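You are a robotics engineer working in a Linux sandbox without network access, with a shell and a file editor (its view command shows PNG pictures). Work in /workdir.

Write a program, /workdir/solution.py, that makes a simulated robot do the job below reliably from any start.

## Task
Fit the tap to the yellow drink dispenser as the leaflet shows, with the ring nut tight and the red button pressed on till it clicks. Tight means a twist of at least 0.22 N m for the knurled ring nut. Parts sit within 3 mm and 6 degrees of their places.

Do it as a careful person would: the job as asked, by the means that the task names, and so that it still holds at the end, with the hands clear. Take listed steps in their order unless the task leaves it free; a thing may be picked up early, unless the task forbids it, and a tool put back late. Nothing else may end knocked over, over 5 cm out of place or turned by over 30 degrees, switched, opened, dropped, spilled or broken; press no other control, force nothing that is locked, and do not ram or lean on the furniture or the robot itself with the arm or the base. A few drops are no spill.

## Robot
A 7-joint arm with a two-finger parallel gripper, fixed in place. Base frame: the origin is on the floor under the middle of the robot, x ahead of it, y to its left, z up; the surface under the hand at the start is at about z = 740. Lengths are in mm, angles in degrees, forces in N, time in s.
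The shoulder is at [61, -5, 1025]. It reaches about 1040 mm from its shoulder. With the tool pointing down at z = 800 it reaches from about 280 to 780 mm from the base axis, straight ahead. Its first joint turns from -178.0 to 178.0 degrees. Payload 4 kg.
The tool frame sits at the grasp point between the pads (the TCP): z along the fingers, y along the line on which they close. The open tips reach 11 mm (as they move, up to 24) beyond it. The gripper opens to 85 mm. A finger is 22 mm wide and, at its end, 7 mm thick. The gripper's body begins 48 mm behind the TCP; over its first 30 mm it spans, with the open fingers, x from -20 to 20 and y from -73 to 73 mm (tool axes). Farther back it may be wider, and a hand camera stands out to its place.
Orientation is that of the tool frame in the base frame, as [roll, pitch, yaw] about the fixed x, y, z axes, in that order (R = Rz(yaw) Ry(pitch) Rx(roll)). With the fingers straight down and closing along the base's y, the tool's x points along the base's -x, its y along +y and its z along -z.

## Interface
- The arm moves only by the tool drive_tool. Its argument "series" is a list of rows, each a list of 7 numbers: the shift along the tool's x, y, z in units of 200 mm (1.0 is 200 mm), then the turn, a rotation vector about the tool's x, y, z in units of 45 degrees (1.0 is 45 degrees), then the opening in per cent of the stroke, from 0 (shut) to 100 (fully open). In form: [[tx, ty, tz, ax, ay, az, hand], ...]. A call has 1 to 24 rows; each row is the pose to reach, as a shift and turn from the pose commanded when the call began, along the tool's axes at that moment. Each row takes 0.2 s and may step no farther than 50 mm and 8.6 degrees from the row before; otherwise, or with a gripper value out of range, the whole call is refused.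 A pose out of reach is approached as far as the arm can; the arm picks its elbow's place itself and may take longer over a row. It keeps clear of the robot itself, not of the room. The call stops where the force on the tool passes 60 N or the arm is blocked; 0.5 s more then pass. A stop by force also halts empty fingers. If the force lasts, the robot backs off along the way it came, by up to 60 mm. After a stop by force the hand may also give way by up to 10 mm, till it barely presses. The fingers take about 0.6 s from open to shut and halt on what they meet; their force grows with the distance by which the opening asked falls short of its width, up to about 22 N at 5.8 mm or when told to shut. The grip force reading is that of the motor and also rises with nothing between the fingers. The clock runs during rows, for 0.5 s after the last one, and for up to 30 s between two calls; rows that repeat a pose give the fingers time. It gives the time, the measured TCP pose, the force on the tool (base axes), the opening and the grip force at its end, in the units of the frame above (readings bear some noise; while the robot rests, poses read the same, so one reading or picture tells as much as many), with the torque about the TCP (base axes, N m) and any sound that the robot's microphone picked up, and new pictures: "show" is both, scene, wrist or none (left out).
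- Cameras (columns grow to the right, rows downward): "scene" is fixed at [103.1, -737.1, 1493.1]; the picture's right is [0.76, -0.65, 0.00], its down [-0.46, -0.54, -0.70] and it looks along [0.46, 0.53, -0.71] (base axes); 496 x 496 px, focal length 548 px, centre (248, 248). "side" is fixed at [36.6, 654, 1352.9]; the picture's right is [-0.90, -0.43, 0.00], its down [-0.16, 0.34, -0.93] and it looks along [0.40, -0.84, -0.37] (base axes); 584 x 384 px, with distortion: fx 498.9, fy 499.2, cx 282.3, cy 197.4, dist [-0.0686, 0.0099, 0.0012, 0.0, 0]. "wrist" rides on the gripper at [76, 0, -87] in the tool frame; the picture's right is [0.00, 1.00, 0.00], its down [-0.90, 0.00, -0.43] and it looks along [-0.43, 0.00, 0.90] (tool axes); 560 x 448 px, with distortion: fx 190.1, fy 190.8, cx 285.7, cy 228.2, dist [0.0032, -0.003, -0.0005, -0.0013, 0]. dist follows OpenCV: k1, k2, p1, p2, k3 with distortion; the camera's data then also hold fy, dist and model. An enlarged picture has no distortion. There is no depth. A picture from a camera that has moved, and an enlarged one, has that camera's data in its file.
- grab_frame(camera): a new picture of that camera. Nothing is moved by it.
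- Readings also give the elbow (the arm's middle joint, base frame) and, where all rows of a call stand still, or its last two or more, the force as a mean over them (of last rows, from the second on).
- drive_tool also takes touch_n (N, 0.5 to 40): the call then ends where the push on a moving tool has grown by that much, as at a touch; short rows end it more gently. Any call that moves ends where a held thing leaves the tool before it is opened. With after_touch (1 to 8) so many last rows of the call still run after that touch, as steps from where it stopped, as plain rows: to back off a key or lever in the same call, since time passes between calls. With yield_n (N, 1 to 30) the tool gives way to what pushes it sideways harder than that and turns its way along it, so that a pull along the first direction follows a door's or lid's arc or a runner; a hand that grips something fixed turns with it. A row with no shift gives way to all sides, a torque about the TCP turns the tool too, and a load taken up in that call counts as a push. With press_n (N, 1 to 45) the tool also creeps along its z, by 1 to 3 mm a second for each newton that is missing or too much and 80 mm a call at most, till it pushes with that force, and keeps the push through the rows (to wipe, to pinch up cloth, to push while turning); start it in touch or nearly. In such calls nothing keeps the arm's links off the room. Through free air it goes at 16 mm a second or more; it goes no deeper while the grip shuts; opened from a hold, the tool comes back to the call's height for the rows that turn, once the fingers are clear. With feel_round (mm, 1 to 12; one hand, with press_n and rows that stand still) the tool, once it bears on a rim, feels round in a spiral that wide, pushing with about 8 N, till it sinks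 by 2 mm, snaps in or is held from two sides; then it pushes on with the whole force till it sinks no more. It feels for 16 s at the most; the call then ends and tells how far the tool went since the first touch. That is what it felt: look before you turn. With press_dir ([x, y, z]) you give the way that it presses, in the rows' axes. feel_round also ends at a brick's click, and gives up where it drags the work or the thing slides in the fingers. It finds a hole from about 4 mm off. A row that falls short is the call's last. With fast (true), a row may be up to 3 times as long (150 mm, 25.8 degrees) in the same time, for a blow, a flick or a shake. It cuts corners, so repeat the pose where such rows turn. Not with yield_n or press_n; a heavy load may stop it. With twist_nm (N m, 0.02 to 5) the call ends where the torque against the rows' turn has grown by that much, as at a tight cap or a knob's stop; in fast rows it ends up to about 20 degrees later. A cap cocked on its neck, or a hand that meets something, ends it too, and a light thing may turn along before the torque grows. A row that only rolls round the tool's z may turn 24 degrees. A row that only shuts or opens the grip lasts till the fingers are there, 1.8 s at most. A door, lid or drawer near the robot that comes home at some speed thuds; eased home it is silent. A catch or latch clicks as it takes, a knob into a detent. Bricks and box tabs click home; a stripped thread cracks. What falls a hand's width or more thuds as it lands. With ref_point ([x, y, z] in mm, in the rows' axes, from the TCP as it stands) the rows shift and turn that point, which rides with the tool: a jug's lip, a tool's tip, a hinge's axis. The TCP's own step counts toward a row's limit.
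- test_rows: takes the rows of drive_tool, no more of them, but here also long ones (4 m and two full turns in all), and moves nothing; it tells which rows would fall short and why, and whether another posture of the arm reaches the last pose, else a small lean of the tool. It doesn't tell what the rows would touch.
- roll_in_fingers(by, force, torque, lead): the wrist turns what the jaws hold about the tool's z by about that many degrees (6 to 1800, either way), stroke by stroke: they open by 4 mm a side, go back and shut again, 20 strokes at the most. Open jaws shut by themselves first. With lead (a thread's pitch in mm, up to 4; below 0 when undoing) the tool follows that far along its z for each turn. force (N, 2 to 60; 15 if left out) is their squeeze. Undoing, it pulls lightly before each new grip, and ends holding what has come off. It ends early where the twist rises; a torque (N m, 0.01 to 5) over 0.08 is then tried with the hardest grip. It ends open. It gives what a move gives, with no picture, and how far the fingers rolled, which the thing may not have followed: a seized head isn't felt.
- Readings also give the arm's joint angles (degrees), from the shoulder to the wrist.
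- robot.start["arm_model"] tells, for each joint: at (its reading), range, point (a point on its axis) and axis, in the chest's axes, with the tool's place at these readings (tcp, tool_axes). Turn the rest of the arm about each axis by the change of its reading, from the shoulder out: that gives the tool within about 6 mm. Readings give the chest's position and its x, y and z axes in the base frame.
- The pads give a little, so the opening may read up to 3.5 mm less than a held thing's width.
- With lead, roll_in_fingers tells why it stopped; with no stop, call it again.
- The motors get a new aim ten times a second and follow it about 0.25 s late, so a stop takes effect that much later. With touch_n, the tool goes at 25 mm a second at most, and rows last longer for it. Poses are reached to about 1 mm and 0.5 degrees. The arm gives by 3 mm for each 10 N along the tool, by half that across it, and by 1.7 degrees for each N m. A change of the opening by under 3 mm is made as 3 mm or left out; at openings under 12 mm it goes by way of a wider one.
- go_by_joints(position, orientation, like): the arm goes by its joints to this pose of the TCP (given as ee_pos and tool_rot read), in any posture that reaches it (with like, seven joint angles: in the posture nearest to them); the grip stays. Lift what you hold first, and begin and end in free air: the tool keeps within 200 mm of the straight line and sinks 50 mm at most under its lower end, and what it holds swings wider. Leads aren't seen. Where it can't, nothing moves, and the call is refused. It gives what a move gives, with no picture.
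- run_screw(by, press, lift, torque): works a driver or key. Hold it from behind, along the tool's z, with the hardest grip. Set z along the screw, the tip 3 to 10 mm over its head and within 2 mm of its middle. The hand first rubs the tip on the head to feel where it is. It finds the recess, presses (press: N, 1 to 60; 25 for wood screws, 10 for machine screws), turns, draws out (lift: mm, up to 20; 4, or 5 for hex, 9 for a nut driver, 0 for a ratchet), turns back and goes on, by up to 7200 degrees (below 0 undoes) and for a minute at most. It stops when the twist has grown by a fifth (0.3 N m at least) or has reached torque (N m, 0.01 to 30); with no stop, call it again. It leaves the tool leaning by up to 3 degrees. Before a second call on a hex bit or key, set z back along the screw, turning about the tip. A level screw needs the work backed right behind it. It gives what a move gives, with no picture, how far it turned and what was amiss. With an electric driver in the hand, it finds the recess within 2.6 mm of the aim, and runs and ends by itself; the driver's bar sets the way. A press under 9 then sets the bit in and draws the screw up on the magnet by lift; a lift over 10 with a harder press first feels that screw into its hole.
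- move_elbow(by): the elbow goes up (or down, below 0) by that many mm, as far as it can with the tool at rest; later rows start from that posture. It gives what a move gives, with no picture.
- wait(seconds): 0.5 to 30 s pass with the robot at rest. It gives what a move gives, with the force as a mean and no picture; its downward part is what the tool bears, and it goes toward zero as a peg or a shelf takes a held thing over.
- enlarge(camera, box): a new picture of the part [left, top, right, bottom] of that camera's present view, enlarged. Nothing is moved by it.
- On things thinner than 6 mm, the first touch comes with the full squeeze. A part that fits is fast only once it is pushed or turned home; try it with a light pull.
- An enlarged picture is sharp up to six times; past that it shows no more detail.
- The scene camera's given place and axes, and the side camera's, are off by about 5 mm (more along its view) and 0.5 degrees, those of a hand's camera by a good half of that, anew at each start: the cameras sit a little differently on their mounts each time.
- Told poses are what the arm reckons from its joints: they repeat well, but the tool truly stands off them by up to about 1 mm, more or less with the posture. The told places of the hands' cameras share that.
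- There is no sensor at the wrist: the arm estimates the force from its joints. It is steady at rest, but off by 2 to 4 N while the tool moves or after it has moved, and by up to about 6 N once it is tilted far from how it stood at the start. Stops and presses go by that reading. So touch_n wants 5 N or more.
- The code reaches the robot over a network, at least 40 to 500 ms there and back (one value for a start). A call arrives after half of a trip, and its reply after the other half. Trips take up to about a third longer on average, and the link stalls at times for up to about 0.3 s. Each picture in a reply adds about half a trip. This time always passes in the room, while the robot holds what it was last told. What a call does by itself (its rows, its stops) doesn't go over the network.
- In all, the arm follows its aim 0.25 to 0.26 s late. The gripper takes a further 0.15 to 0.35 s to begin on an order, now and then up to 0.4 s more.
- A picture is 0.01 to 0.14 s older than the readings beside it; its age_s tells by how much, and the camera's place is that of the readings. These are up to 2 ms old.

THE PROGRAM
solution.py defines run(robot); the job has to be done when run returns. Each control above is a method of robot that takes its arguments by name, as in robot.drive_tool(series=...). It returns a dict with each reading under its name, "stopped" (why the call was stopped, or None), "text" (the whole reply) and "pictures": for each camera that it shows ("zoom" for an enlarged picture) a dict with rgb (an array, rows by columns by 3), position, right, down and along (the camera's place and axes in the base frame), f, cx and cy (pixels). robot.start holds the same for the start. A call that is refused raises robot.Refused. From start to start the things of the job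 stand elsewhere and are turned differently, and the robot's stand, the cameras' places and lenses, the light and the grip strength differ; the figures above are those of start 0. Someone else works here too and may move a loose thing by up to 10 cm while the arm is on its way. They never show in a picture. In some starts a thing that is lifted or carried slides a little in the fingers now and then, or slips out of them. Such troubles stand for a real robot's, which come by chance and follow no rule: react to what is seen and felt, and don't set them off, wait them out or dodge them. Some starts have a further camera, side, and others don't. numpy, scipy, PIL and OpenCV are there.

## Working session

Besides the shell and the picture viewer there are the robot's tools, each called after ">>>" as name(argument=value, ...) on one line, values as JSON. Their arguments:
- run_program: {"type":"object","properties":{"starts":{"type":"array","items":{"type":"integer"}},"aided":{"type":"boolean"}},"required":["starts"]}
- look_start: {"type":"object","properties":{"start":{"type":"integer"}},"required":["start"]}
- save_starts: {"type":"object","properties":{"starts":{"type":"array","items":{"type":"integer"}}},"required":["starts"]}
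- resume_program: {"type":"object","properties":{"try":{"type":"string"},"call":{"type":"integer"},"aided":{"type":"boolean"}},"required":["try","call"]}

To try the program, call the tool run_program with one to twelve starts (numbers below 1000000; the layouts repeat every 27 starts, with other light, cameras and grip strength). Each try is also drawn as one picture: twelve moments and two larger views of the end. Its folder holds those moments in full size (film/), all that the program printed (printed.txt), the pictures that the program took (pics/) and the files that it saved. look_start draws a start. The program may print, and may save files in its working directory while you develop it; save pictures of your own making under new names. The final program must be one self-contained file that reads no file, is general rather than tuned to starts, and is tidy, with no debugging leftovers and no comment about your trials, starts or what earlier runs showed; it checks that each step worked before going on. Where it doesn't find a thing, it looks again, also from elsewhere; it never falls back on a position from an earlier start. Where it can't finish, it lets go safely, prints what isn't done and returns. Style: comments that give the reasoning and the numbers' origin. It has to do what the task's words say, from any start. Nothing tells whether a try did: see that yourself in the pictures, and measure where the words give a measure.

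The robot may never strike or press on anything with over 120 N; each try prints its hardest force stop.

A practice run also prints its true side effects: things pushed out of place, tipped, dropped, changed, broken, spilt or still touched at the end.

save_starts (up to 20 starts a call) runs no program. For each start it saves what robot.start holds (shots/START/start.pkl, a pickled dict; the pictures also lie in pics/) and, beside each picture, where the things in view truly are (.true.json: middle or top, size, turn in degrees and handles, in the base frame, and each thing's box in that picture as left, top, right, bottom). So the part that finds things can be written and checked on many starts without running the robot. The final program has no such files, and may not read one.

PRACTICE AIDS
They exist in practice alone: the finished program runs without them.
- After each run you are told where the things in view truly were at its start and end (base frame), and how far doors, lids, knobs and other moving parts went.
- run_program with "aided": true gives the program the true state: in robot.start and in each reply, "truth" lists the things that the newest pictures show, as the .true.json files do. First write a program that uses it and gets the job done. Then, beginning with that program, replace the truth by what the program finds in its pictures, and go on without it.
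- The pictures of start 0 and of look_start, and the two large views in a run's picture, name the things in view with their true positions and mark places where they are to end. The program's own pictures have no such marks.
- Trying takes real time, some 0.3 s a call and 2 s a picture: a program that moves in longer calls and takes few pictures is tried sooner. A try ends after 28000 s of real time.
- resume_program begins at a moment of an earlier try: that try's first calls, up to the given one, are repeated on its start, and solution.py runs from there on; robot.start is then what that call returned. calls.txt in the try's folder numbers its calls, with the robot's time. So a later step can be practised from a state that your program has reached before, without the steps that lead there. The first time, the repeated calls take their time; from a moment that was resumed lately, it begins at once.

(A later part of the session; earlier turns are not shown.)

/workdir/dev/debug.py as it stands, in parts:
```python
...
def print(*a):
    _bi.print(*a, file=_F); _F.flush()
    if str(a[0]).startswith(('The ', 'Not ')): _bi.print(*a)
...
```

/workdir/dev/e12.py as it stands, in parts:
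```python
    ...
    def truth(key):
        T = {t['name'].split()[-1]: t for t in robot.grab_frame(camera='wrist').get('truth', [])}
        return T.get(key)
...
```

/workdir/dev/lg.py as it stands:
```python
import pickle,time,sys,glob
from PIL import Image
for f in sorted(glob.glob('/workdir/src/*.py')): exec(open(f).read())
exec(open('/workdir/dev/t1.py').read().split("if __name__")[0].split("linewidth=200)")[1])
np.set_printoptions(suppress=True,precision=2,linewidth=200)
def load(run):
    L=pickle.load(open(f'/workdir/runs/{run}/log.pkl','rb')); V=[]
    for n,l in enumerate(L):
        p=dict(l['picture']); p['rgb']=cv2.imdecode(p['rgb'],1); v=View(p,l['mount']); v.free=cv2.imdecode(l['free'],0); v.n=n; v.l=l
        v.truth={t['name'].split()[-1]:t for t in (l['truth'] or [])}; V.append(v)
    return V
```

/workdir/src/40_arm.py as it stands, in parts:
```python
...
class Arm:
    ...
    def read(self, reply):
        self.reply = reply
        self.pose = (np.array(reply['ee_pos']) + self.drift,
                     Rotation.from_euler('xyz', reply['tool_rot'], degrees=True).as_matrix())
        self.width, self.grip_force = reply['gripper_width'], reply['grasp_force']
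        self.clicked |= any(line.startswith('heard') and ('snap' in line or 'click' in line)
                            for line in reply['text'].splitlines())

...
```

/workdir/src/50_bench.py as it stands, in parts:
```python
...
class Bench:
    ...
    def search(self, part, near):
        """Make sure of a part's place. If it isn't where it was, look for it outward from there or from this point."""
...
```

View /workdir/runs/027_start28/film.png

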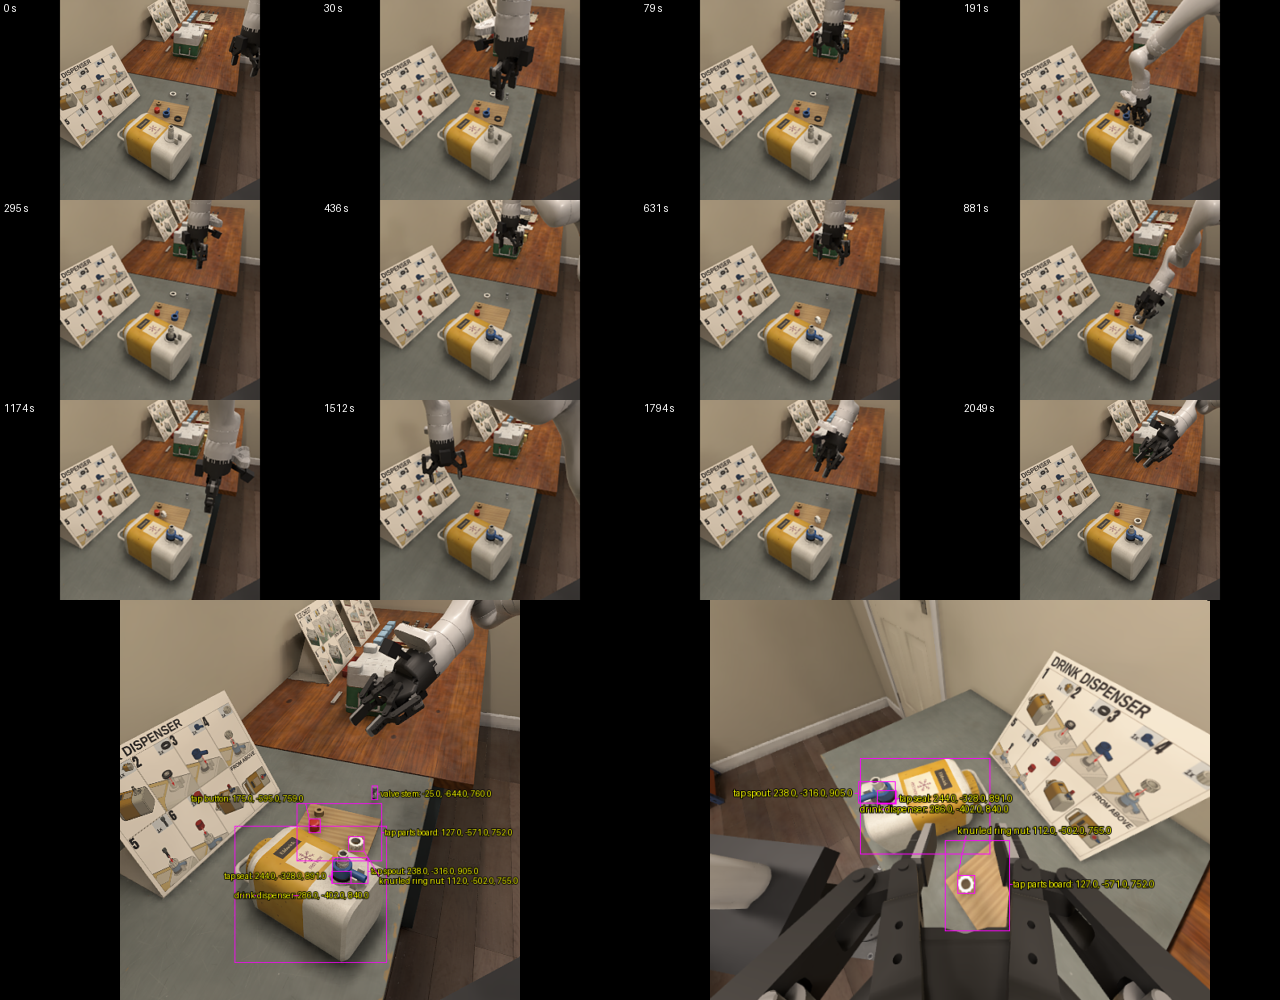

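```bash
cd /workdir && sed -n 277,365p runs/027_start28/trace.txt | cut -c1-220; sed -n 616,640p runs/027_start28/trace.txt | cut -c1-220;  sed -n 848,876p runs/027_start28/trace.txt | cut -c1-220; sed -n 62,75p runs/027_start28/trace.txt | cut -c1-220
```

```text
  > fit_part ring nut spout #141
  > pick ring nut #141
  > search ring nut  #141
  > confirm ring nut  #141
      #142 drive 16 382.9 [-32.4, -632.5, 1040.9] [-179.9, 0.1, -175.5] F [1.8, -0.3, 1.3] Tz 0.0 w 85.2 0.1 j7 -74.4
      #144 drive 14 386.7 [36.8, -638.5, 1040.4] [-179.7, -0.2, -85.7] F [1.5, -0.1, 0.5] Tz -0.21 w 85.2 0.0 j7 6.7
    spot [45, 46] ring nut 0.73@0[  25 -707  748]
  < confirm True [  25.26 -707.31  740.63] axis [0. 0. 1.]
  < search None [  25.26 -707.31  740.63] axis [0. 0. 1.]
  > choose_grasp ring nut #145
  < choose_grasp None
  > drag ring nut #145
      #146 drive 9 390.5 [-7.1, -635.5, 1039.6] [-179.8, 0.0, -130.7] F [1.9, -1.1, 0.5] Tz 0.0 w 85.2 0.0 j7 -32.9
    spot [47] valve stem 0.68@0[ -25 -645  761]
  > choose_drag ring nut #147
  < choose_drag [  25.26 -707.31  778.53] [  65.26 -707.31  778.53] [-90.   0.  -0.]
  > hover ring nut #147
      #148 drive 10 396.9 [25.6, -707.0, 1028.1] [-170.0, 0.1, 177.2] F [0.7, -1.3, 0.2] Tz -0.26 w 0.0 22.0 j7 -87.3
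      #149 drive 20 403.8 [25.5, -706.7, 871.7] [-177.9, 0.0, 177.1] F [2.0, 0.7, 2.5] Tz -0.05 w 0.0 22.5 j7 -87.4
      #150 drive 6 406.2 [25.7, -706.2, 832.6] [-180.0, 0.3, 177.0] F [1.5, 0.9, 1.2] Tz -0.22 w 0.0 22.6 j7 -87.4
  < hover True
      #151 drive 20 411.1 [26.2, -706.7, 778.7] [-180.0, 0.3, 177.0] F [2.2, 0.0, 2.8] Tz -0.06 w 0.0 22.3 j7 -86.9 stopped in row 20: the force on the tool changed by as much as was asked; the commanded pose now lies on
      #152 drive 2 412.2 [26.1, -707.0, 778.7] [-179.9, 0.2, 177.0] F [2.4, 0.6, 4.7] Tz -0.06 w 0.0 22.2 j7 -86.9
      #153 drive 15 416.0 [64.6, -707.3, 778.7] [-179.9, -0.2, 177.6] F [-1.4, -1.3, 3.0] Tz -0.05 w 0.0 21.2 j7 -89.6
      #154 drive 3 417.2 [65.0, -706.4, 791.2] [180.0, -0.2, 177.5] F [1.9, -0.7, -0.9] Tz -0.07 w 0.0 22.4 j7 -89.8
  < drag False
  < pick False
  > pick ring nut #154
  > search ring nut  #154
      #155 drive 15 421.0 [29.8, -638.7, 1040.7] [179.8, -0.1, -125.9] F [3.7, -2.1, 0.2] Tz -0.14 w 85.2 0.1 j7 -31.8
    spot [48] ring nut 0.85@0[  62 -709  748] 0.80@20[  63 -710  753] 0.67@40[  63 -708  764]
  > confirm ring nut  #156
      #157 drive 9 436.1 [1.0, -636.7, 1040.1] [180.0, 0.0, -170.9] F [2.2, -0.6, 1.3] Tz -0.22 w 85.2 0.1 j7 -72.8
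      #159 drive 9 438.9 [27.5, -638.0, 1039.2] [179.8, 0.0, -126.1] F [2.7, 0.0, 0.7] Tz -0.22 w 85.2 0.0 j7 -31.6
      #161 drive 9 441.7 [71.4, -638.4, 1039.4] [179.7, 0.1, -81.1] F [1.7, -0.9, 0.8] Tz -0.19 w 85.2 0.0 j7 8.2
    spot [49, 50, 51] ring nut 0.73@0[  62 -709  748] 0.71@1[  61 -709  750] 0.63@22[  64 -710  748]
  < confirm True [  61.94 -709.04  740.63] axis [0. 0. 1.]
  < search None [  61.94 -709.04  740.63] axis [0. 0. 1.]
  > choose_grasp ring nut #162
  < choose_grasp [  61.94 -709.04  766.83] polar [89.85  0.   -0.  ] pitch 0
  > hover ring nut #162
      #163 drive 13 463.9 [62.8, -707.8, 1028.4] [169.7, 0.2, 0.2] F [1.0, 1.2, 0.6] Tz -0.08 w 48.5 0.1 j7 88.5
      #164 drive 20 471.0 [61.6, -707.4, 869.1] [177.4, 0.1, 0.1] F [1.8, 0.1, 2.1] Tz -0.17 w 48.5 0.1 j7 87.3
      #165 drive 7 473.8 [62.4, -707.7, 821.1] [179.7, 0.1, 0.1] F [2.4, -1.3, 1.9] Tz 0.01 w 48.5 0.1 j7 87.5
  < hover True
    spot [52] holder 0.86@0[ 140 -641  757]
    fit 53 nut 0.87 [  61.86 -708.39  740.63] tilt 0.0 yaw 0.0
    fit 53 nut 0.31 [  68.41 -708.61  740.63] tilt 0.0 yaw 0.0
  > choose_grasp ring nut #167
  < choose_grasp [  61.86 -708.39  766.83] polar [89.86  0.   -0.  ] pitch 0
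  > take ring nut #167
      #168 drive 2 478.1 [61.2, -707.7, 778.7] [-179.9, 0.3, 0.1] F [1.2, -0.2, 0.7] Tz 0.0 w 48.5 0.1 j7 87.3
      #169 drive 6 480.0 [61.1, -707.8, 765.9] [179.9, -0.1, 0.1] F [1.0, 0.8, 1.9] Tz -0.14 w 48.5 0.1 j7 87.4
      #170 drive 2 481.8 [61.2, -707.8, 766.0] [179.9, -0.1, 0.1] F [0.8, 0.9, 1.7] Tz -0.18 w 35.3 30.3 j7 87.4
      #171 drive 4 483.3 [61.1, -707.5, 784.3] [179.9, -0.1, 0.1] F [1.1, -0.1, -1.1] Tz -0.1 w 35.3 30.6 j7 87.5
      #172 drive 2 484.6 [61.0, -707.1, 819.9] [179.8, -0.1, 0.1] F [1.6, 0.3, 1.7] Tz -0.03 w 34.8 30.4 j7 87.8
  > inspect ring nut #172
    fit 54 nut 0.81 [  62.01 -708.19  797.44] tilt 0.4 yaw 0.0
    fit 54 nut 0.33 [  57.16 -708.13  792.98] tilt 8.2 yaw 0.0
    fit 54 nut 0.81 [  62.01 -708.18  797.45] tilt 0.4 yaw 0.0
  < inspect True [ 0.72  0.08 22.03] axis [-0.01  0.   -1.  ] x [ 1.  0. -0.] n 1
  < take True
  < pick True
  > place ring nut #173
      #174 drive 17 489.4 [242.4, -389.9, 975.1] [-180.0, 0.3, 88.9] F [2.0, -0.5, 1.9] Tz -0.17 w 34.8 30.6 j7 139.7
  > inspect ring nut #174
    fit 55 nut 0.70 [ 242.33 -389.72  953.11] tilt 0.3 yaw 88.8
    fit 55 nut 0.71 [ 242.34 -389.71  953.12] tilt 0.3 yaw 88.8
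    fit 55 nut 0.70 [ 242.33 -389.68  953.14] tilt 0.3 yaw 88.8
  < inspect True [ 0.61  0.09 21.85] axis [-0.  0. -1.] x [ 1.  0. -0.] n 2
  > measure_stub  #176
    fit 56 stub 0.75 [ 245.32 -329.48  940.63] tilt 0.0 yaw 118.7
  < measure_stub True [ 245.32 -329.48  940.63] 119.0 
      #177 drive 3 491.9 [244.3, -328.7, 968.0] [-180.0, 0.1, 89.4] F [0.8, -0.3, 0.5] Tz -0.14 w 34.8 30.4 j7 137.7
      #178 drive 2 493.0 [244.2, -329.0, 968.9] [-180.0, 0.1, 89.4] F [0.8, -0.2, 0.5] Tz -0.15 w 34.8 30.3 j7 137.7
      #179 drive 2 494.1 [245.0, -329.5, 968.8] [180.0, 0.1, 88.9] F [1.1, -0.9, 0.1] Tz -0.09 w 34.8 30.1 j7 137.2
      #180 drive 2 495.2 [245.0, -329.5, 968.9] [180.0, 0.1, 88.9] F [1.0, -0.9, 0.3] Tz -0.1 w 34.8 30.4 j7 137.2
  > inspect ring nut #180
    fit 57 nut 0.74 [ 245.15 -329.11  947.24] tilt 0.1 yaw 88.8
    fit 57 nut 0.30 [ 244.97 -334.21  942.5 ] tilt 8.0 yaw 88.8
    fit 57 nut 0.74 [ 245.15 -329.12  947.23] tilt 0.1 yaw 88.8
  < inspect True [ 0.75  0.09 21.93] axis [-0.  0. -1.] x [ 1.  0. -0.] n 3
      #182 drive 2 497.1 [245.4, -329.9, 965.0] [179.9, 0.1, 89.3] F [1.1, -0.3, 0.5] Tz -0.28 w 34.8 30.1 j7 137.4
      #183 drive 11 500.0 [245.5, -329.4, 937.0] [-180.0, 0.0, 89.4] F [1.7, 0.4, 5.8] Tz -0.07 w 34.3 29.5 j7 135.6
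      #184 drive 2 501.1 [245.5, -329.4, 937.0] [-180.0, 0.0, 89.4] F [1.7, 0.4, 5.8] Tz -0.07 w 34.3 29.3 j7 135.6
      #185 drive 5 502.8 [245.5, -330.2, 968.8] [-180.0, 0.2, 89.3] F [2.2, -0.1, -0.6] Tz -0.07 w 34.3 29.0 j7 137.6
  < place False
      #186 drive 2 503.9 [245.5, -330.1, 968.5] [179.9, 0.1, 89.3] F [2.2, -0.2, -0.5] Tz -0.07 w 34.3 29.5 j7 137.7
  > set_down ring nut #186
  > place ring nut #335
      #336 drive 20 946.9 [187.1, -453.4, 983.1] [180.0, 0.1, -42.0] F [1.6, -2.1, 1.0] Tz -0.04 w 34.8 30.7 j7 26.7
      #337 drive 19 951.4 [253.3, -390.5, 979.7] [179.7, -0.1, 96.2] F [0.8, -0.9, 1.0] Tz -0.11 w 34.8 30.5 j7 137.9
  > inspect ring nut #337
    fit 89 nut 0.72 [ 253.65 -390.81  956.55] tilt 0.3 yaw -91.4
    fit 89 nut 0.72 [ 253.65 -390.82  956.54] tilt 0.3 yaw -91.4
    fit 89 nut 0.72 [ 253.66 -390.83  956.53] tilt 0.3 yaw -91.4
  < inspect True [-0.2  -0.13 22.91] axis [ 0.  0. -1.] x [-0.99 -0.13 -0.  ] n 1
  > measure_stub  #339
    fit 90 stub 0.74 [ 244.33 -328.69  940.63] tilt 0.0 yaw 119.0
  < measure_stub True [ 244.33 -328.69  940.63] 119.0 
      #340 drive 3 954.1 [244.9, -327.6, 969.8] [179.8, -0.1, 96.7] F [3.1, -2.1, 0.5] Tz -0.14 w 34.8 30.2 j7 136.9
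  > inspect ring nut #340
    fit 91 nut 0.69 [ 245.22 -328.27  947.04] tilt 0.3 yaw -90.9
    fit 91 nut 0.69 [ 245.21 -328.22  947.1 ] tilt 0.3 yaw -90.9
    fit 91 nut 0.69 [ 245.22 -328.26  947.05] tilt 0.3 yaw -90.9
  < inspect True [-0.23  0.07 22.91] axis [-0.  0. -1.] x [-0.99 -0.13  0.  ] n 2
      #342 drive 2 956.0 [245.2, -327.9, 966.5] [179.7, -0.1, 96.7] F [2.6, -1.0, 0.7] Tz -0.05 w 34.8 30.5 j7 136.6
      #343 drive 2 957.1 [243.8, -328.1, 966.6] [-179.8, 0.0, 96.3] F [2.3, -0.2, 0.8] Tz -0.02 w 34.8 30.5 j7 135.9
      #344 drive 11 960.0 [244.4, -328.2, 938.2] [-179.8, 0.1, 96.3] F [2.4, 0.6, 4.8] Tz -0.05 w 34.8 30.9 j7 133.7
      #345 drive 2 961.1 [244.4, -328.2, 938.2] [-179.8, 0.1, 96.3] F [2.4, 0.5, 4.9] Tz -0.05 w 34.8 30.9 j7 133.7
      #346 drive 5 962.8 [244.0, -328.1, 969.3] [-179.8, 0.0, 96.3] F [1.5, -0.6, -0.7] Tz -0.11 w 34.8 29.4 j7 136.3
  < place False
      #347 drive 2 963.9 [244.0, -328.0, 969.4] [-179.8, 0.0, 96.3] F [1.4, -0.6, -0.8] Tz -0.11 w 34.8 29.9 j7 136.4
  > set_down ring nut #347
  > place ring nut #486
      #487 drive 20 1603.0 [222.8, -414.7, 986.8] [176.9, -10.6, -22.2] F [2.1, -0.6, -0.9] Tz -0.13 w 35.3 30.3 j7 55.2
      #488 drive 16 1607.0 [243.5, -386.8, 982.1] [179.8, 24.7, 89.0] F [0.9, -0.7, 0.4] Tz 0.03 w 35.3 30.7 j7 124.0
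  > inspect ring nut #488
    fit 142 nut 0.76 [ 243.55 -391.03  953.06] tilt 0.5 yaw -121.0
    fit 142 nut 0.76 [ 243.55 -391.06  953.04] tilt 0.5 yaw -121.0
    fit 142 nut 0.76 [ 243.55 -391.08  953.03] tilt 0.5 yaw -121.0
  < inspect True [ 8.83 -0.05 28.05] axis [-0.42  0.   -0.91] x [-0.79 -0.5   0.36] n 5
  > measure_stub  #490
    fit 143 stub 0.65 [ 244.78 -328.28  940.63] tilt 0.0 yaw 119.0
  < measure_stub True [ 244.78 -328.28  940.63] 119.0 
      #491 drive 3 1609.7 [244.7, -324.5, 976.4] [-179.9, 24.7, 89.1] F [1.7, -0.5, -1.0] Tz -0.19 w 35.3 30.8 j7 114.5
      #492 drive 2 1610.8 [245.1, -323.8, 975.2] [-179.8, 24.7, 89.1] F [1.4, -1.7, -1.7] Tz -0.2 w 35.3 30.6 j7 114.2
      #493 drive 2 1611.9 [245.0, -323.8, 975.3] [-179.9, 24.7, 89.1] F [1.5, -1.6, -1.8] Tz -0.21 w 35.3 30.6 j7 114.2
      #494 drive 2 1613.0 [244.6, -324.5, 975.4] [179.6, 24.9, 88.9] F [0.9, -1.1, -1.3] Tz -0.09 w 35.3 30.9 j7 114.4
  > inspect ring nut #494
    fit 144 nut 0.79 [ 244.68 -328.97  945.98] tilt 0.8 yaw -121.0
    fit 144 nut 0.79 [ 244.68 -328.95  945.99] tilt 0.7 yaw -121.0
    fit 144 nut 0.79 [ 244.68 -328.98  945.98] tilt 0.8 yaw -121.0
  < inspect True [ 8.83 -0.02 28.07] axis [-0.42  0.   -0.91] x [-0.79 -0.5   0.36] n 6
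      #496 drive 2 1615.0 [245.1, -323.6, 973.0] [-179.8, 24.7, 89.2] F [0.0, -0.7, 0.2] Tz -0.08 w 35.3 31.0 j7 113.7
      #497 drive 2 1616.1 [244.5, -324.9, 973.5] [-179.9, 24.7, 89.1] F [0.6, -0.1, -0.7] Tz -0.1 w 35.3 30.5 j7 114.0
      #498 drive 2 1617.2 [244.8, -323.8, 973.2] [-179.9, 24.7, 89.1] F [0.6, -0.5, -0.7] Tz -0.03 w 35.3 30.9 j7 113.7
      #499 drive 11 1620.2 [245.2, -323.8, 944.7] [-179.8, 24.7, 89.1] F [0.9, -0.3, 1.9] Tz -0.1 w 35.3 31.1 j7 106.8 stopped in row 11: the force on the tool changed by as much as was asked; the commanded pose now lies
      #500 drive 2 1621.3 [245.2, -323.8, 944.7] [-179.9, 24.7, 89.1] F [1.0, -0.1, 1.6] Tz -0.1 w 35.3 30.8 j7 106.8
      #501 drive 5 1623.0 [245.3, -323.6, 976.5] [-179.9, 24.7, 89.1] F [1.4, -0.6, -1.5] Tz -0.09 w 35.3 30.4 j7 114.3
  < place False
      #502 drive 2 1624.0 [245.2, -323.6, 976.2] [-179.9, 24.7, 89.1] F [1.4, -0.6, -1.5] Tz -0.09 w 35.3 31.3 j7 114.3
  > set_down ring nut #502
  > choose_drag seal #42
  < choose_drag [  99.48 -522.26  780.53] [ 119.48 -487.62  780.53] [-90.   0.  -0.]
  > hover seal #42
      #43 drive 7 94.0 [100.0, -521.6, 1028.1] [-179.8, 0.3, -175.6] F [0.2, -0.9, 0.4] Tz -0.17 w 0.0 25.3 j7 -82.4
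      #44 drive 20 100.9 [100.6, -522.1, 872.9] [-179.8, 0.4, -175.5] F [2.5, -0.2, 1.6] Tz -0.1 w 0.0 25.0 j7 -79.6
      #45 drive 6 103.4 [100.3, -521.8, 834.0] [-179.8, 0.4, -175.5] F [2.6, -0.3, 1.3] Tz -0.01 w 0.0 25.4 j7 -79.3
  < hover True
      #46 drive 20 108.1 [100.6, -522.4, 780.4] [-179.8, 0.3, -175.5] F [0.7, 0.4, 2.5] Tz -0.03 w 0.0 25.0 j7 -77.8 stopped in row 20: the force on the tool changed by as much as was asked; the commanded pose now lies o
      #47 drive 2 109.2 [100.7, -522.4, 780.4] [-179.6, 0.3, -175.5] F [0.2, 0.2, 5.1] Tz -0.03 w 0.0 25.0 j7 -77.8
      #48 drive 15 112.9 [119.7, -487.8, 780.2] [-179.9, 0.0, -175.7] F [-0.7, -2.6, 4.4] Tz -0.18 w 0.0 20.8 j7 -79.5
      #49 drive 3 114.2 [120.0, -486.6, 793.0] [179.9, 0.1, -175.7] F [1.9, 0.0, -0.5] Tz -0.1 w 0.0 25.3 j7 -79.7
  < drag False
  < pick False
  > pick seal #49
```

```bash
cd /workdir && cat > tools/nutplace.py <<'EOF'
import re,glob,sys
for f in sorted(glob.glob('runs/0*/trace.txt')):
    L=open(f).read().split('\n'); i=0
    for i,l in enumerate(L):
        if l.startswith('  > place ring nut'):
            k=next((k for k in range(i,len(L)) if L[k].startswith('  < place')),None)
            if not k: continue
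            seg=L[i:k]
            ins=[n for n,s in enumerate(seg) if '< inspect True' in s]; st=[s for s in seg if '< measure_stub True' in s]
            if not ins or not st: continue
            h=[float(x) for x in re.findall(r'-?\d+\.?\d*',seg[ins[-1]].split('True')[1])[:6]]
            s=[float(x) for x in re.findall(r'-?\d+\.?\d*',st[-1].split('True')[1])[:3]]
            d=[x for x in seg[ins[-1]:] if ' drive ' in x]
            if not d: continue
            def P(x): return [float(c) for c in re.search(r'\[(.*?)\]',x).group(1).split(',')]
            lo=min(d,key=lambda x:P(x)[2]); z=P(lo)[2]
            dz=z-(h[2]*-h[5]-h[0]*h[3])-(s[2]-25)
            print(f.split('/')[1],'over seat %.1f'%dz,'axis',h[3:],re.search(r'F \[.*?\]',lo).group(0),'rows',lo.split()[2],'stop' if 'stopped' in lo else '    ',L[k][9:], [x[x.index('heard'):][:60] for x in d if 'heard' in x])
EOF
python tools/nutplace.py; grep -n "heard" runs/027_start28/trace.txt | cut -c1-250 | head; grep -n "heard" runs/027_start41/trace.txt | cut -c1-250 | head
```

```text
016_start0 over seat 2.9 axis [-0.01, 0.0, -1.0] F [1.1, 2.9, 0.0] rows 12 stop  True []
016_start4 over seat 4.1 axis [-0.2, -0.0, -0.98] F [0.0, -0.3, 2.9] rows 12 stop  True []
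016_start6 over seat 4.9 axis [-0.0, -0.0, -1.0] F [-0.6, 1.1, -0.1] rows 12 stop  True []
017_start1 over seat 4.3 axis [0.0, -0.0, -1.0] F [0.5, -1.9, 0.7] rows 12 stop  True []
017_start4 over seat 4.0 axis [-0.2, -0.0, -0.98] F [-0.4, -0.6, 3.6] rows 11 stop  True []
017_start6 over seat 4.2 axis [-0.01, 0.0, -1.0] F [-0.8, 0.1, 1.2] rows 12 stop  True []
019_start0 over seat 3.9 axis [-0.0, -0.01, -1.0] F [0.0, 2.7, 1.6] rows 11 stop  True []
019_start10 over seat 4.1 axis [-0.0, 0.01, -1.0] F [-0.2, -0.2, 1.8] rows 11 stop  True []
019_start11 over seat 4.0 axis [-0.01, -0.0, -1.0] F [0.7, 0.0, 1.3] rows 11 stop  True []
019_start13 over seat 4.2 axis [-0.0, 0.0, -1.0] F [-0.3, 0.1, 2.6] rows 11 stop  True []
019_start2 over seat 4.2 axis [0.0, -0.0, -1.0] F [0.6, -0.5, 0.3] rows 11 stop  True []
019_start3 over seat 4.4 axis [0.14, -0.0, -0.99] F [0.8, 0.2, 0.4] rows 11 stop  True []
019_start5 over seat 3.9 axis [-0.01, -0.0, -1.0] F [0.3, -1.0, 0.1] rows 11 stop  True []
019_start8 over seat 4.4 axis [-0.07, 0.0, -1.0] F [-0.1, -1.4, 0.3] rows 11 stop  True []
019_start9 over seat 4.4 axis [-0.0, -0.0, -1.0] F [-0.7, -0.1, 1.0] rows 11 stop  True []
024_start27 over seat 3.7 axis [0.0, -0.0, -1.0] F [0.4, 0.0, 3.3] rows 11 stop  True []
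024_start34 over seat 4.1 axis [-0.0, 0.0, -1.0] F [1.0, 0.6, 2.0] rows 11 stop  True []
024_start39 over seat 3.9 axis [-0.09, -0.0, -1.0] F [1.0, -0.9, -0.2] rows 11 stop  True []
025_start36 over seat -0.8 axis [0.0, -0.0, -1.0] F [0.6, -1.5, 1.6] rows 11       True []
025_start37 over seat 4.2 axis [-0.01, -0.0, -1.0] F [1.3, -0.6, 0.4] rows 11 stop  True []
025_start40 over seat 4.4 axis [-0.0, -0.0, -1.0] F [0.3, 0.3, -0.6] rows 11 stop  True []
026_start36 over seat 4.1 axis [-0.01, 0.0, -1.0] F [1.3, -1.0, 0.6] rows 11 stop  True []
026_start37 over seat 4.4 axis [-0.0, 0.01, -1.0] F [-1.2, 0.9, 5.4] rows 11       True []
026_start38 over seat 4.4 axis [-0.0, -0.0, -1.0] F [0.2, -0.2, 3.1] rows 11 stop  True []
027_start28 over seat -0.6 axis [-0.0, 0.0, -1.0] F [1.7, 0.4, 5.8] rows 11       False []
027_start28 over seat -0.3 axis [-0.0, 0.0, -1.0] F [2.4, 0.6, 4.8] rows 11       False []
027_start28 over seat -0.2 axis [-0.42, 0.0, -0.91] F [0.9, -0.3, 1.9] rows 11 stop  False []
027_start41 over seat 4.4 axis [-0.26, -0.01, -0.97] F [0.8, -1.1, 0.6] rows 11 stop  True []
473:      #252 drive 20 690.9 [109.9, -500.9, 912.2] [179.9, -5.3, 6.3] F [2.7, -1.1, 2.1] Tz -0.09 w 0.0 24.9 j7 86.6 heard: thud stopped in row 15: the held thing left the tool; the commanded pose is now the measured one
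695:      #380 drive 8 1070.3 [97.0, -502.3, 1028.7] [-163.7, 33.8, -149.9] F [1.9, -2.1, -1.3] Tz 0.05 w 22.3 2.7 j7 -43.7 heard: thud stopped in row 4: the held thing left the tool; the commanded pose is now the measured one
788:      #446 drive 20 1412.9 [118.1, -529.4, 1028.7] [-134.7, -15.5, -76.3] F [2.5, -2.6, -0.6] Tz 0.17 w 0.0 22.8 j7 49.5 heard: thud stopped in row 16: the held thing left the tool; the commanded pose is now the measured one
732:      #407 drive 20 829.8 [397.2, -563.8, 980.8] [-179.7, -0.1, -121.7] F [1.3, 0.3, 2.7] Tz 0.08 w 0.0 25.9 j7 -55.0 heard: snap stopped in row 14: the force on the tool changed by as much as was asked; the commanded pose now lies on the r
```

```bash
cd /workdir && sed -n 113,162p runs/027_start28/trace.txt | cut -c1-200; sed -n 233,276p runs/027_start28/trace.txt | cut -c1-200
```

```text
  > place seal #70
      #71 drive 17 200.7 [251.1, -390.9, 977.3] [179.8, -0.5, 96.6] F [2.4, 0.1, 0.5] Tz -0.08 w 32.4 3.8 j7 141.2
  > inspect seal #71
    fit 25 seal 0.82 [ 250.91 -391.47  952.25] tilt 0.4 yaw 89.4
    fit 25 seal 0.82 [ 250.91 -391.51  952.2 ] tilt 0.5 yaw 89.4
    fit 25 seal 0.82 [ 250.9  -391.48  952.23] tilt 0.4 yaw 89.4
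  < inspect True [ 0.06  0.05 24.6 ] axis [ 0.01  0.   -1.  ] x [0.99 0.13 0.01] n 5
  > measure_stub  #73
    fit 26 stub 0.61 [ 245.21 -329.71  940.63] tilt 0.0 yaw 119.0
  < measure_stub True [ 245.21 -329.71  940.63] 119.0 
      #74 drive 3 203.3 [244.5, -329.9, 971.6] [179.8, -0.5, 96.6] F [2.2, 0.5, 0.1] Tz -0.22 w 32.4 3.3 j7 139.8
      #75 drive 2 204.4 [245.2, -329.4, 971.4] [179.8, -0.5, 96.6] F [1.3, -0.4, 0.3] Tz -0.12 w 32.4 3.1 j7 139.7
  > inspect seal #75
    fit 27 seal 0.80 [ 245.44 -329.59  946.41] tilt 0.6 yaw 89.4
    fit 27 seal 0.80 [ 245.45 -329.6   946.4 ] tilt 0.6 yaw 89.4
    fit 27 seal 0.80 [ 245.44 -329.59  946.42] tilt 0.6 yaw 89.4
  < inspect True [-0.01 -0.01 24.71] axis [ 0.01  0.   -1.  ] x [0.99 0.13 0.01] n 6
      #77 drive 2 206.3 [244.7, -330.3, 968.2] [179.8, -0.6, 96.6] F [2.1, 0.4, 1.7] Tz -0.15 w 32.4 4.1 j7 139.6
      #78 drive 2 207.4 [244.7, -330.3, 968.3] [179.8, -0.5, 96.6] F [2.1, 0.4, 1.7] Tz -0.14 w 32.4 4.0 j7 139.6
      #79 drive 2 208.5 [245.2, -329.2, 968.2] [179.8, -0.5, 96.6] F [1.6, 0.2, 2.6] Tz -0.1 w 32.4 3.7 j7 139.5
      #80 drive 2 209.6 [245.7, -330.8, 968.3] [179.8, -0.5, 97.1] F [1.9, 1.1, 2.3] Tz -0.14 w 32.4 3.9 j7 139.9
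      #81 drive 20 214.3 [244.9, -329.5, 911.1] [-179.9, -0.3, 96.7] F [2.0, 0.4, 3.5] Tz -0.14 w 35.5 14.4 j7 134.0
      #82 drive 1 215.2 [244.9, -329.5, 911.1] [-179.9, -0.3, 96.7] F [2.0, 0.1, 3.8] Tz -0.14 w 35.5 13.4 j7 134.0
      #83 drive 2 216.3 [244.9, -329.5, 911.1] [-179.9, -0.3, 96.7] F [2.2, 0.1, 3.6] Tz -0.14 w 35.5 14.0 j7 134.0
  < place True
      #84 drive 2 217.9 [245.0, -329.5, 910.1] [-179.9, -0.3, 96.7] F [3.0, 0.0, 1.3] Tz -0.22 w 43.9 0.0 j7 133.9
      #85 drive 5 219.6 [245.3, -329.3, 950.1] [-179.9, -0.3, 96.7] F [1.8, 0.1, -0.8] Tz 0.0 w 43.9 0.1 j7 137.4
  > on_stub seal #85
      #86 drive 6 221.5 [245.4, -329.0, 995.1] [-179.9, 0.0, 79.2] F [1.9, 0.6, 0.9] Tz -0.14 w 43.9 0.0 j7 125.2
      #87 drive 2 223.0 [245.3, -329.0, 995.2] [-179.9, 0.0, 79.2] F [1.9, 0.5, 1.1] Tz -0.14 w 70.1 0.0 j7 125.3
      #89 drive 3 224.6 [231.7, -398.2, 995.1] [-179.9, -0.1, 79.2] F [2.6, 1.3, 1.2] Tz -0.2 w 70.1 0.0 j7 129.2
  > measure_stub  #90
    fit 29 stub 0.68 [ 245.13 -329.68  940.63] tilt 0.0 yaw 119.0
  < measure_stub True [ 245.13 -329.68  940.63] 119.0 
    fit 28 seal 0.91 [ 244.33 -329.68  887.02] tilt 0.0 yaw 119.0
    fit 28 seal 0.90 [ 244.32 -329.68  887.02] tilt 0.0 yaw 119.0
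    fit 28 seal 0.89 [ 244.33 -329.68  887.01] tilt 0.0 yaw 119.0
    fit 28 seal 0.88 [ 244.33 -329.69  887.  ] tilt 0.0 yaw 119.0
    fit 28 seal 0.87 [ 244.32 -329.67  887.06] tilt 0.0 yaw 119.0
    fit 28 seal 0.83 [ 244.39 -329.3   888.9 ] tilt 0.0 yaw 119.0
    fit 28 seal 0.79 [ 244.38 -329.28  888.95] tilt 0.0 yaw 119.0
    fit 28 seal 0.75 [ 244.39 -329.28  888.93] tilt 0.0 yaw 119.0
    fit 28 seal 0.74 [ 244.39 -329.28  888.95] tilt 0.0 yaw 119.0
    fit 28 seal 0.73 [ 244.39 -329.28  889.01] tilt 0.0 yaw 119.0
    fit 28 seal 0.32 [ 244.1  -323.52  902.96] tilt 0.0 yaw 119.0
    fit 28 seal 0.70 [ 244.39 -329.28  889.04] tilt 0.0 yaw 119.0
    fit 28 seal 0.69 [ 244.39 -329.28  889.03] tilt 0.0 yaw 119.0
    fit 28 seal 0.69 [ 244.39 -329.28  889.04] tilt 0.0 yaw 119.0
  < on_stub [-0.8   0.   -0.62] 0.0
  < fit_part None
  > place spout #125
      #126 drive 19 355.3 [215.4, -275.1, 980.9] [179.7, 0.0, -60.8] F [1.0, 0.2, 1.3] Tz -0.18 w 33.6 30.8 j7 -2.7
  > inspect spout #126
    fit 40 spout 0.76 [ 215.37 -276.89  953.61] tilt 1.5 yaw 127.2
    fit 40 spout 0.77 [ 215.42 -276.88  953.63] tilt 1.5 yaw 127.3
    fit 40 spout 0.71 [ 215.3 -276.9  953.6] tilt 1.5 yaw 131.6
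  < inspect True [ 0.93  0.03 27.67] axis [-0.03  0.   -1.  ] x [-0.99  0.14  0.03] n 1
  > measure_stub  #128
    fit 41 stub 0.76 [ 244.97 -329.49  940.63] tilt 0.0 yaw 119.0
  < measure_stub True [ 244.97 -329.49  940.63] 119.0 
      #129 drive 3 357.9 [245.8, -328.6, 974.6] [179.6, 1.5, -69.1] F [0.5, 0.7, 0.6] Tz -0.06 w 33.6 30.8 j7 -12.9
      #130 drive 2 359.1 [245.5, -328.6, 974.4] [179.6, 1.6, -69.1] F [0.6, 0.6, 0.2] Tz -0.01 w 33.6 30.4 j7 -12.8
  > inspect spout #130
    fit 42 spout 0.78 [ 245.17 -329.79  946.63] tilt 0.3 yaw 118.9
    fit 42 spout 0.78 [ 245.17 -329.78  946.63] tilt 0.4 yaw 118.9
    fit 42 spout 0.78 [ 245.19 -329.75  946.61] tilt 0.3 yaw 118.9
  < inspect True [ 0.84  0.01 27.69] axis [-0.02  0.01 -1.  ] x [-0.99  0.14  0.02] n 2
      #132 drive 2 361.6 [245.2, -328.0, 971.2] [179.6, 1.6, -69.2] F [1.5, -1.2, 1.1] Tz -0.12 w 33.6 31.1 j7 -12.8
      #133 drive 18 365.9 [245.5, -328.3, 923.0] [179.7, 1.5, -69.1] F [2.0, 1.9, 4.3] Tz -0.03 w 33.6 30.8 j7 -14.6
      #134 drive 2 367.0 [245.6, -328.3, 923.0] [179.7, 1.5, -69.1] F [2.0, 1.7, 4.2] Tz -0.03 w 33.6 30.8 j7 -14.6
  < place True
      #135 drive 2 368.3 [245.6, -328.2, 922.0] [179.7, 1.5, -69.1] F [2.6, 0.8, 1.5] Tz 0.06 w 42.5 0.1 j7 -14.7
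      #136 drive 5 370.0 [245.4, -327.7, 962.0] [179.6, 1.5, -69.1] F [2.4, -1.1, 0.1] Tz -0.05 w 42.5 0.0 j7 -13.4
  > on_stub spout #136
      #137 drive 4 371.5 [244.5, -328.0, 995.4] [-179.7, -0.1, -69.1] F [2.3, 0.7, 0.4] Tz -0.17 w 42.5 0.1 j7 -11.7
      #138 drive 2 373.0 [244.5, -328.0, 995.4] [-179.7, -0.1, -69.1] F [2.3, 0.7, 0.5] Tz -0.18 w 70.3 0.0 j7 -11.7
      #140 drive 3 374.6 [219.5, -263.0, 995.6] [-179.7, -0.1, -69.1] F [1.3, -0.2, 0.4] Tz -0.06 w 70.3 0.0 j7 -11.0
  > measure_stub  #141
    fit 44 stub 0.80 [ 245.12 -329.59  940.63] tilt 0.0 yaw 119.0
  < measure_stub True [ 245.12 -329.59  940.63] 118.7 
    fit 43 spout 0.92 [ 245.28 -329.49  895.19] tilt 0.0 yaw 118.7
    fit 43 spout 0.91 [ 245.28 -329.48  895.2 ] tilt 0.0 yaw 118.7
    fit 43 spout 0.88 [ 245.28 -329.49  895.26] tilt 0.0 yaw 118.7
    fit 43 spout 0.86 [ 245.28 -329.51  895.29] tilt 0.0 yaw 118.7
    fit 43 spout 0.84 [ 245.28 -329.51  895.31] tilt 0.0 yaw 118.7
    fit 43 spout 0.80 [ 245.28 -329.52  895.32] tilt 0.0 yaw 118.7
    fit 43 spout 0.80 [ 245.28 -329.52  895.27] tilt 0.0 yaw 118.7
    fit 43 spout 0.79 [ 245.28 -329.52  895.28] tilt 0.0 yaw 118.7
    fit 43 spout 0.18 [ 245.83 -328.27  929.24] tilt 0.0 yaw 118.7
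    fit 43 spout 0.18 [ 245.87 -328.26  928.83] tilt 0.0 yaw 118.7
    fit 43 spout 0.22 [ 246.73 -327.53  926.72] tilt 0.0 yaw 118.7
    fit 43 spout 0.14 [ 243.81 -326.95  934.56] tilt 0.0 yaw 118.7
  < on_stub [ 0.16  0.1  -0.44] 0.0
  < fit_part None
```

```bash
cd /workdir && for d in runs/02[4-7]_*; do echo "$d: $(grep '< on_stub \[' $d/trace.txt | head -3 | cut -c12-50 | tr '\n' '|')"; done; cat runs/025_start36/printed.txt | cut -c1-600; python - <<'EOF'
exec(open('/workdir/dev/lg.py').read())
for run in ('025_start36','027_start28','027_start41','026_start36','024_start27'):
    V=load(run); print(run)
    last=None
    for v in V:
        if v.l['part']=='ring nut' and 'seal' in v.truth and 'spout' in v.truth:
            print('  ',v.n,{k:{a:b for a,b in v.truth[k].items() if a not in('box','name','size')} for k in ('seal','spout','dispenser','nut') if k in v.truth}); break
EOF
```

```text
runs/024_start27:  [ 0.36 -0.25 -0.92] 0.0| [-0.01  0.23 -0.14] 0.0| [0.02 0.11 3.92] 0.0|
runs/024_start34:  [ 0.28 -0.79 -0.67] 0.0| [-0.31  0.21  0.13] 0.0| [-0.15  0.02  3.97] 0.0|
runs/024_start39:  [ 0.4   0.14 -0.66] 0.0| [ 0.2   0.15 -0.44] 0.0| [ 0.02 -0.01  3.28] 0.0|
runs/025_start36:  [ 0.07  0.28 -0.77] 0.0| [ 0.16  0.43 -0.71] 4.0| [ 0.42  0.25 -0.17] 0.0|
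runs/025_start37:  [ 0.13 -0.36  0.33] 0.0| [0.2  0.33 0.97] 0.0| [0.01 0.02 5.22] 0.0|
runs/025_start38: 
runs/025_start40:  [ 0.05 -0.59  0.47] 0.0| [-0.53 -0.36  0.31] 0.0| [ 0.05 -0.07  4.28] 0.0|
runs/026_start29:  [ 0.17 -0.22 -0.06] 0.0|
runs/026_start36:  [ 0.22 -0.02 -1.15] 0.0| [-0.46 -0.13  0.07] 2.0| [0.02 0.05 4.2 ] 0.0|
runs/026_start37:  [ 0.17 -0.66 -1.15] 0.0| [-0.25 -0.3   0.05] 0.0| [0.06 0.05 4.28] 0.0|
runs/026_start38:  [ 0.51 -1.01  1.48] 0.0| [ 0.42 -0.22  0.85] 0.0| [-0.08  0.01  4.5 ] 0.0|
runs/027_start28:  [-0.8   0.   -0.62] 0.0| [ 0.16  0.1  -0.44] 0.0|
runs/027_start41:  [-0.41 -0.55  0.16] 0.0| [-0.05 -0.02  0.53] 0.0| [ 0.02 -0.06  4.34] 0.0|
Not finished: the ring nut will not go on. Still to be fitted: ring nut, valve stem, button.
pick DROP(z979 [409, -264, 752] t0) place! pick! ok pick DROP(z974 [526, -139, 905] t0) place! on_stub | pick DROP(z983 [472, -338, 755] t180) place! pick place on_stub drive_home! on_stub drive_home! on_stub drive_home! on_stub drive_home! on_stub drive_home! on_stub drive_home! on_stub drive_home! on_stub drive_home! on_stub drive_home! on_stub drive_home!
END real 2955 s, 2646 calls, 230 looks
025_start36
   94 {'seal': {'centre': [517.0, -128.0, 891.0], 'yaw': -52.0, 'tilt': 0, 'foot_top_z': [887.0, 895.0]}, 'spout': {'centre': [526.0, -139.0, 905.0], 'yaw': -51.0, 'tilt': 0, 'foot_top_z': [895.0, 915.0]}, 'dispenser': {'centre': [459.0, -67.0, 840.0], 'yaw': -47.0, 'tilt': 0, 'foot_top_z': [740.0, 940.0]}, 'nut': {'centre': [393.0, -464.0, 747.0], 'yaw': 60.0, 'tilt': 0, 'foot_top_z': [740.0, 754.0]}}
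027_start28
   45 {'seal': {'centre': [245.0, -328.0, 891.0], 'yaw': -45.0, 'tilt': 0, 'foot_top_z': [887.0, 895.0]}, 'spout': {'centre': [239.0, -316.0, 905.0], 'yaw': 119.0, 'tilt': 0, 'foot_top_z': [895.0, 915.0]}, 'dispenser': {'centre': [287.0, -403.0, 840.0], 'yaw': 119.0, 'tilt': 0, 'foot_top_z': [740.0, 940.0]}, 'nut': {'centre': [26.0, -706.0, 747.0], 'yaw': -168.0, 'tilt': 0, 'foot_top_z': [740.0, 754.0]}}
027_start41
   44 {'seal': {'centre': [396.0, -564.0, 891.0], 'yaw': -93.0, 'tilt': 0, 'foot_top_z': [887.0, 895.0]}, 'spout': {'centre': [390.0, -575.0, 905.0], 'yaw': -118.0, 'tilt': 0, 'foot_top_z': [895.0, 915.0]}, 'dispenser': {'centre': [437.0, -488.0, 840.0], 'yaw': -118.0, 'tilt': 0, 'foot_top_z': [740.0, 940.0]}, 'nut': {'centre': [160.0, -786.0, 747.0], 'yaw': -68.0, 'tilt': 0, 'foot_top_z': [740.0, 754.0]}}
026_start36
   49 {'seal': {'centre': [517.0, -129.0, 891.0], 'yaw': -61.0, 'tilt': 0, 'foot_top_z': [887.0, 895.0]}, 'spout': {'centre': [526.0, -140.0, 905.0], 'yaw': -49.0, 'tilt': 0, 'foot_top_z': [895.0, 915.0]}, 'dispenser': {'centre': [459.0, -67.0, 840.0], 'yaw': -47.0, 'tilt': 0, 'foot_top_z': [740.0, 940.0]}, 'nut': {'centre': [393.0, -464.0, 747.0], 'yaw': 60.0, 'tilt': 0, 'foot_top_z': [740.0, 754.0]}}
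024_start27Traceback (most recent call last):
  File "<stdin>", line 6, in <module>
KeyError: 'part'
```

```bash
cd /workdir && sed -n 178,186p runs/027_start28/calls.txt | cut -c1-250; python - <<'EOF'
exec(open('/workdir/dev/lg.py').read())
V=load('027_start28')
for v in V:
    if v.n in (45,48,53,54,55,56,57,58,88,89,90,91,142,143,144):
        print('  ',v.n,{k:list({a:b for a,b in v.truth[k].items() if a in('centre','yaw','tilt')}.values()) for k in ('seal','spout','dispenser','nut') if k in v.truth})
EOF
cat > solution.py <<'EOF'
import numpy as np
def run(robot):
    w = 0
    def go(rows, note, **k):
        r = robot.drive_tool(series=[[x/200, y/200, z/200, 0, 0, a/45, w] for x, y, z, a in rows], **k)
        T = [(t['centre'], t['yaw'], t['tilt']) for t in r.get('truth', []) if 'nut' in t['name']]
        print(note, r['t'], r['ee_pos'], r['tool_rot'], 'F', r['wrist_force'], 'T', r['ft_torque'], r['gripper_width'], str(r['stopped'])[:30], [l for l in r['text'].split('\n') if l.startswith('heard')], T)
        return r
    go([(0, 0, 3*k, 0) for k in range(1, 7)] + [(0, 0, 18, 0)], 'down18', show='wrist')
    for k in range(10):
        go([(0, 0, 0.5, 0), (0, 0, 1, 0)], 'step', show='none')
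    go([(0, 0, 0, 0)], 'rest', show='wrist')
    go([(0, 0, 0, 8*k) for k in range(1, 9)], 'turn', show='wrist')
    go([(0, 0, -0.5*k, 0) for k in range(1, 17)], 'up8', touch_n=8, show='wrist')
EOF
```

```text
178 493.0 s drive_tool
179 494.1 s drive_tool
180 495.2 s drive_tool
181 495.4 s enlarge
182 497.1 s drive_tool
183 500.0 s drive_tool
184 501.1 s drive_tool
185 502.8 s drive_tool
186 503.9 s drive_tool
   45 {'seal': [[245.0, -328.0, 891.0], -45.0, 0], 'spout': [[239.0, -316.0, 905.0], 119.0, 0], 'dispenser': [[287.0, -403.0, 840.0], 119.0, 0], 'nut': [[26.0, -706.0, 747.0], -168.0, 0]}
   48 {'seal': [[245.0, -328.0, 891.0], -45.0, 0], 'spout': [[239.0, -316.0, 905.0], 119.0, 0], 'dispenser': [[287.0, -403.0, 840.0], 119.0, 0], 'nut': [[62.0, -707.0, 747.0], -167.0, 0]}
   53 {'seal': [[245.0, -328.0, 891.0], -45.0, 0], 'spout': [[239.0, -316.0, 905.0], 119.0, 0], 'dispenser': [[287.0, -403.0, 840.0], 119.0, 0], 'nut': [[62.0, -707.0, 747.0], -167.0, 0]}
   54 {'seal': [[245.0, -328.0, 891.0], -45.0, 0], 'spout': [[239.0, -316.0, 905.0], 119.0, 0], 'dispenser': [[287.0, -403.0, 840.0], 119.0, 0], 'nut': [[62.0, -707.0, 804.0], -166.0, 0]}
   55 {'seal': [[245.0, -328.0, 891.0], -45.0, 0], 'spout': [[239.0, -316.0, 905.0], 119.0, 0], 'dispenser': [[287.0, -403.0, 840.0], 119.0, 0], 'nut': [[242.0, -389.0, 959.0], -77.0, 0]}
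   56 {'seal': [[245.0, -328.0, 891.0], -45.0, 0], 'spout': [[239.0, -316.0, 905.0], 119.0, 0], 'dispenser': [[287.0, -403.0, 840.0], 119.0, 0], 'nut': [[242.0, -389.0, 959.0], -77.0, 0]}
   57 {'seal': [[245.0, -328.0, 891.0], -45.0, 0], 'spout': [[239.0, -316.0, 905.0], 119.0, 0], 'dispenser': [[287.0, -403.0, 840.0], 119.0, 0], 'nut': [[245.0, -328.0, 954.0], -77.0, 0]}
   58 {'seal': [[244.0, -328.0, 891.0], -44.0, 0], 'spout': [[238.0, -316.0, 905.0], 120.0, 0], 'dispenser': [[286.0, -402.0, 840.0], 119.0, 0], 'nut': [[113.0, -501.0, 755.0], -159.0, 0]}
   88 {'seal': [[244.0, -328.0, 891.0], -44.0, 0], 'spout': [[238.0, -316.0, 905.0], 120.0, 0], 'dispenser': [[286.0, -402.0, 840.0], 119.0, 0], 'nut': [[110.0, -503.0, 808.0], 171.0, 180]}
   89 {'seal': [[244.0, -328.0, 891.0], -44.0, 0], 'spout': [[238.0, -316.0, 905.0], 120.0, 0], 'dispenser': [[286.0, -402.0, 840.0], 119.0, 0], 'nut': [[253.0, -390.0, 963.0], 81.0, 180]}
   90 {'seal': [[244.0, -328.0, 891.0], -44.0, 0], 'spout': [[238.0, -316.0, 905.0], 120.0, 0], 'dispenser': [[286.0, -402.0, 840.0], 119.0, 0], 'nut': [[253.0, -390.0, 963.0], 81.0, 180]}
   91 {'seal': [[244.0, -328.0, 891.0], -44.0, 0], 'spout': [[238.0, -316.0, 905.0], 120.0, 0], 'dispenser': [[286.0, -402.0, 840.0], 119.0, 0], 'nut': [[245.0, -328.0, 954.0], 81.0, 180]}
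   142 {'seal': [[244.0, -328.0, 891.0], -44.0, 0], 'spout': [[238.0, -316.0, 905.0], 120.0, 0], 'dispenser': [[286.0, -402.0, 840.0], 119.0, 0], 'nut': [[243.0, -390.0, 959.0], -103.0, 180]}
   143 {'seal': [[244.0, -328.0, 891.0], -44.0, 0], 'spout': [[238.0, -316.0, 905.0], 120.0, 0], 'dispenser': [[286.0, -402.0, 840.0], 119.0, 0], 'nut': [[243.0, -390.0, 960.0], -103.0, 179]}
   144 {'seal': [[244.0, -328.0, 891.0], -44.0, 0], 'spout': [[238.0, -316.0, 905.0], 120.0, 0], 'dispenser': [[286.0, -402.0, 840.0], 119.0, 0], 'nut': [[244.0, -328.0, 953.0], -103.0, 179]}
```

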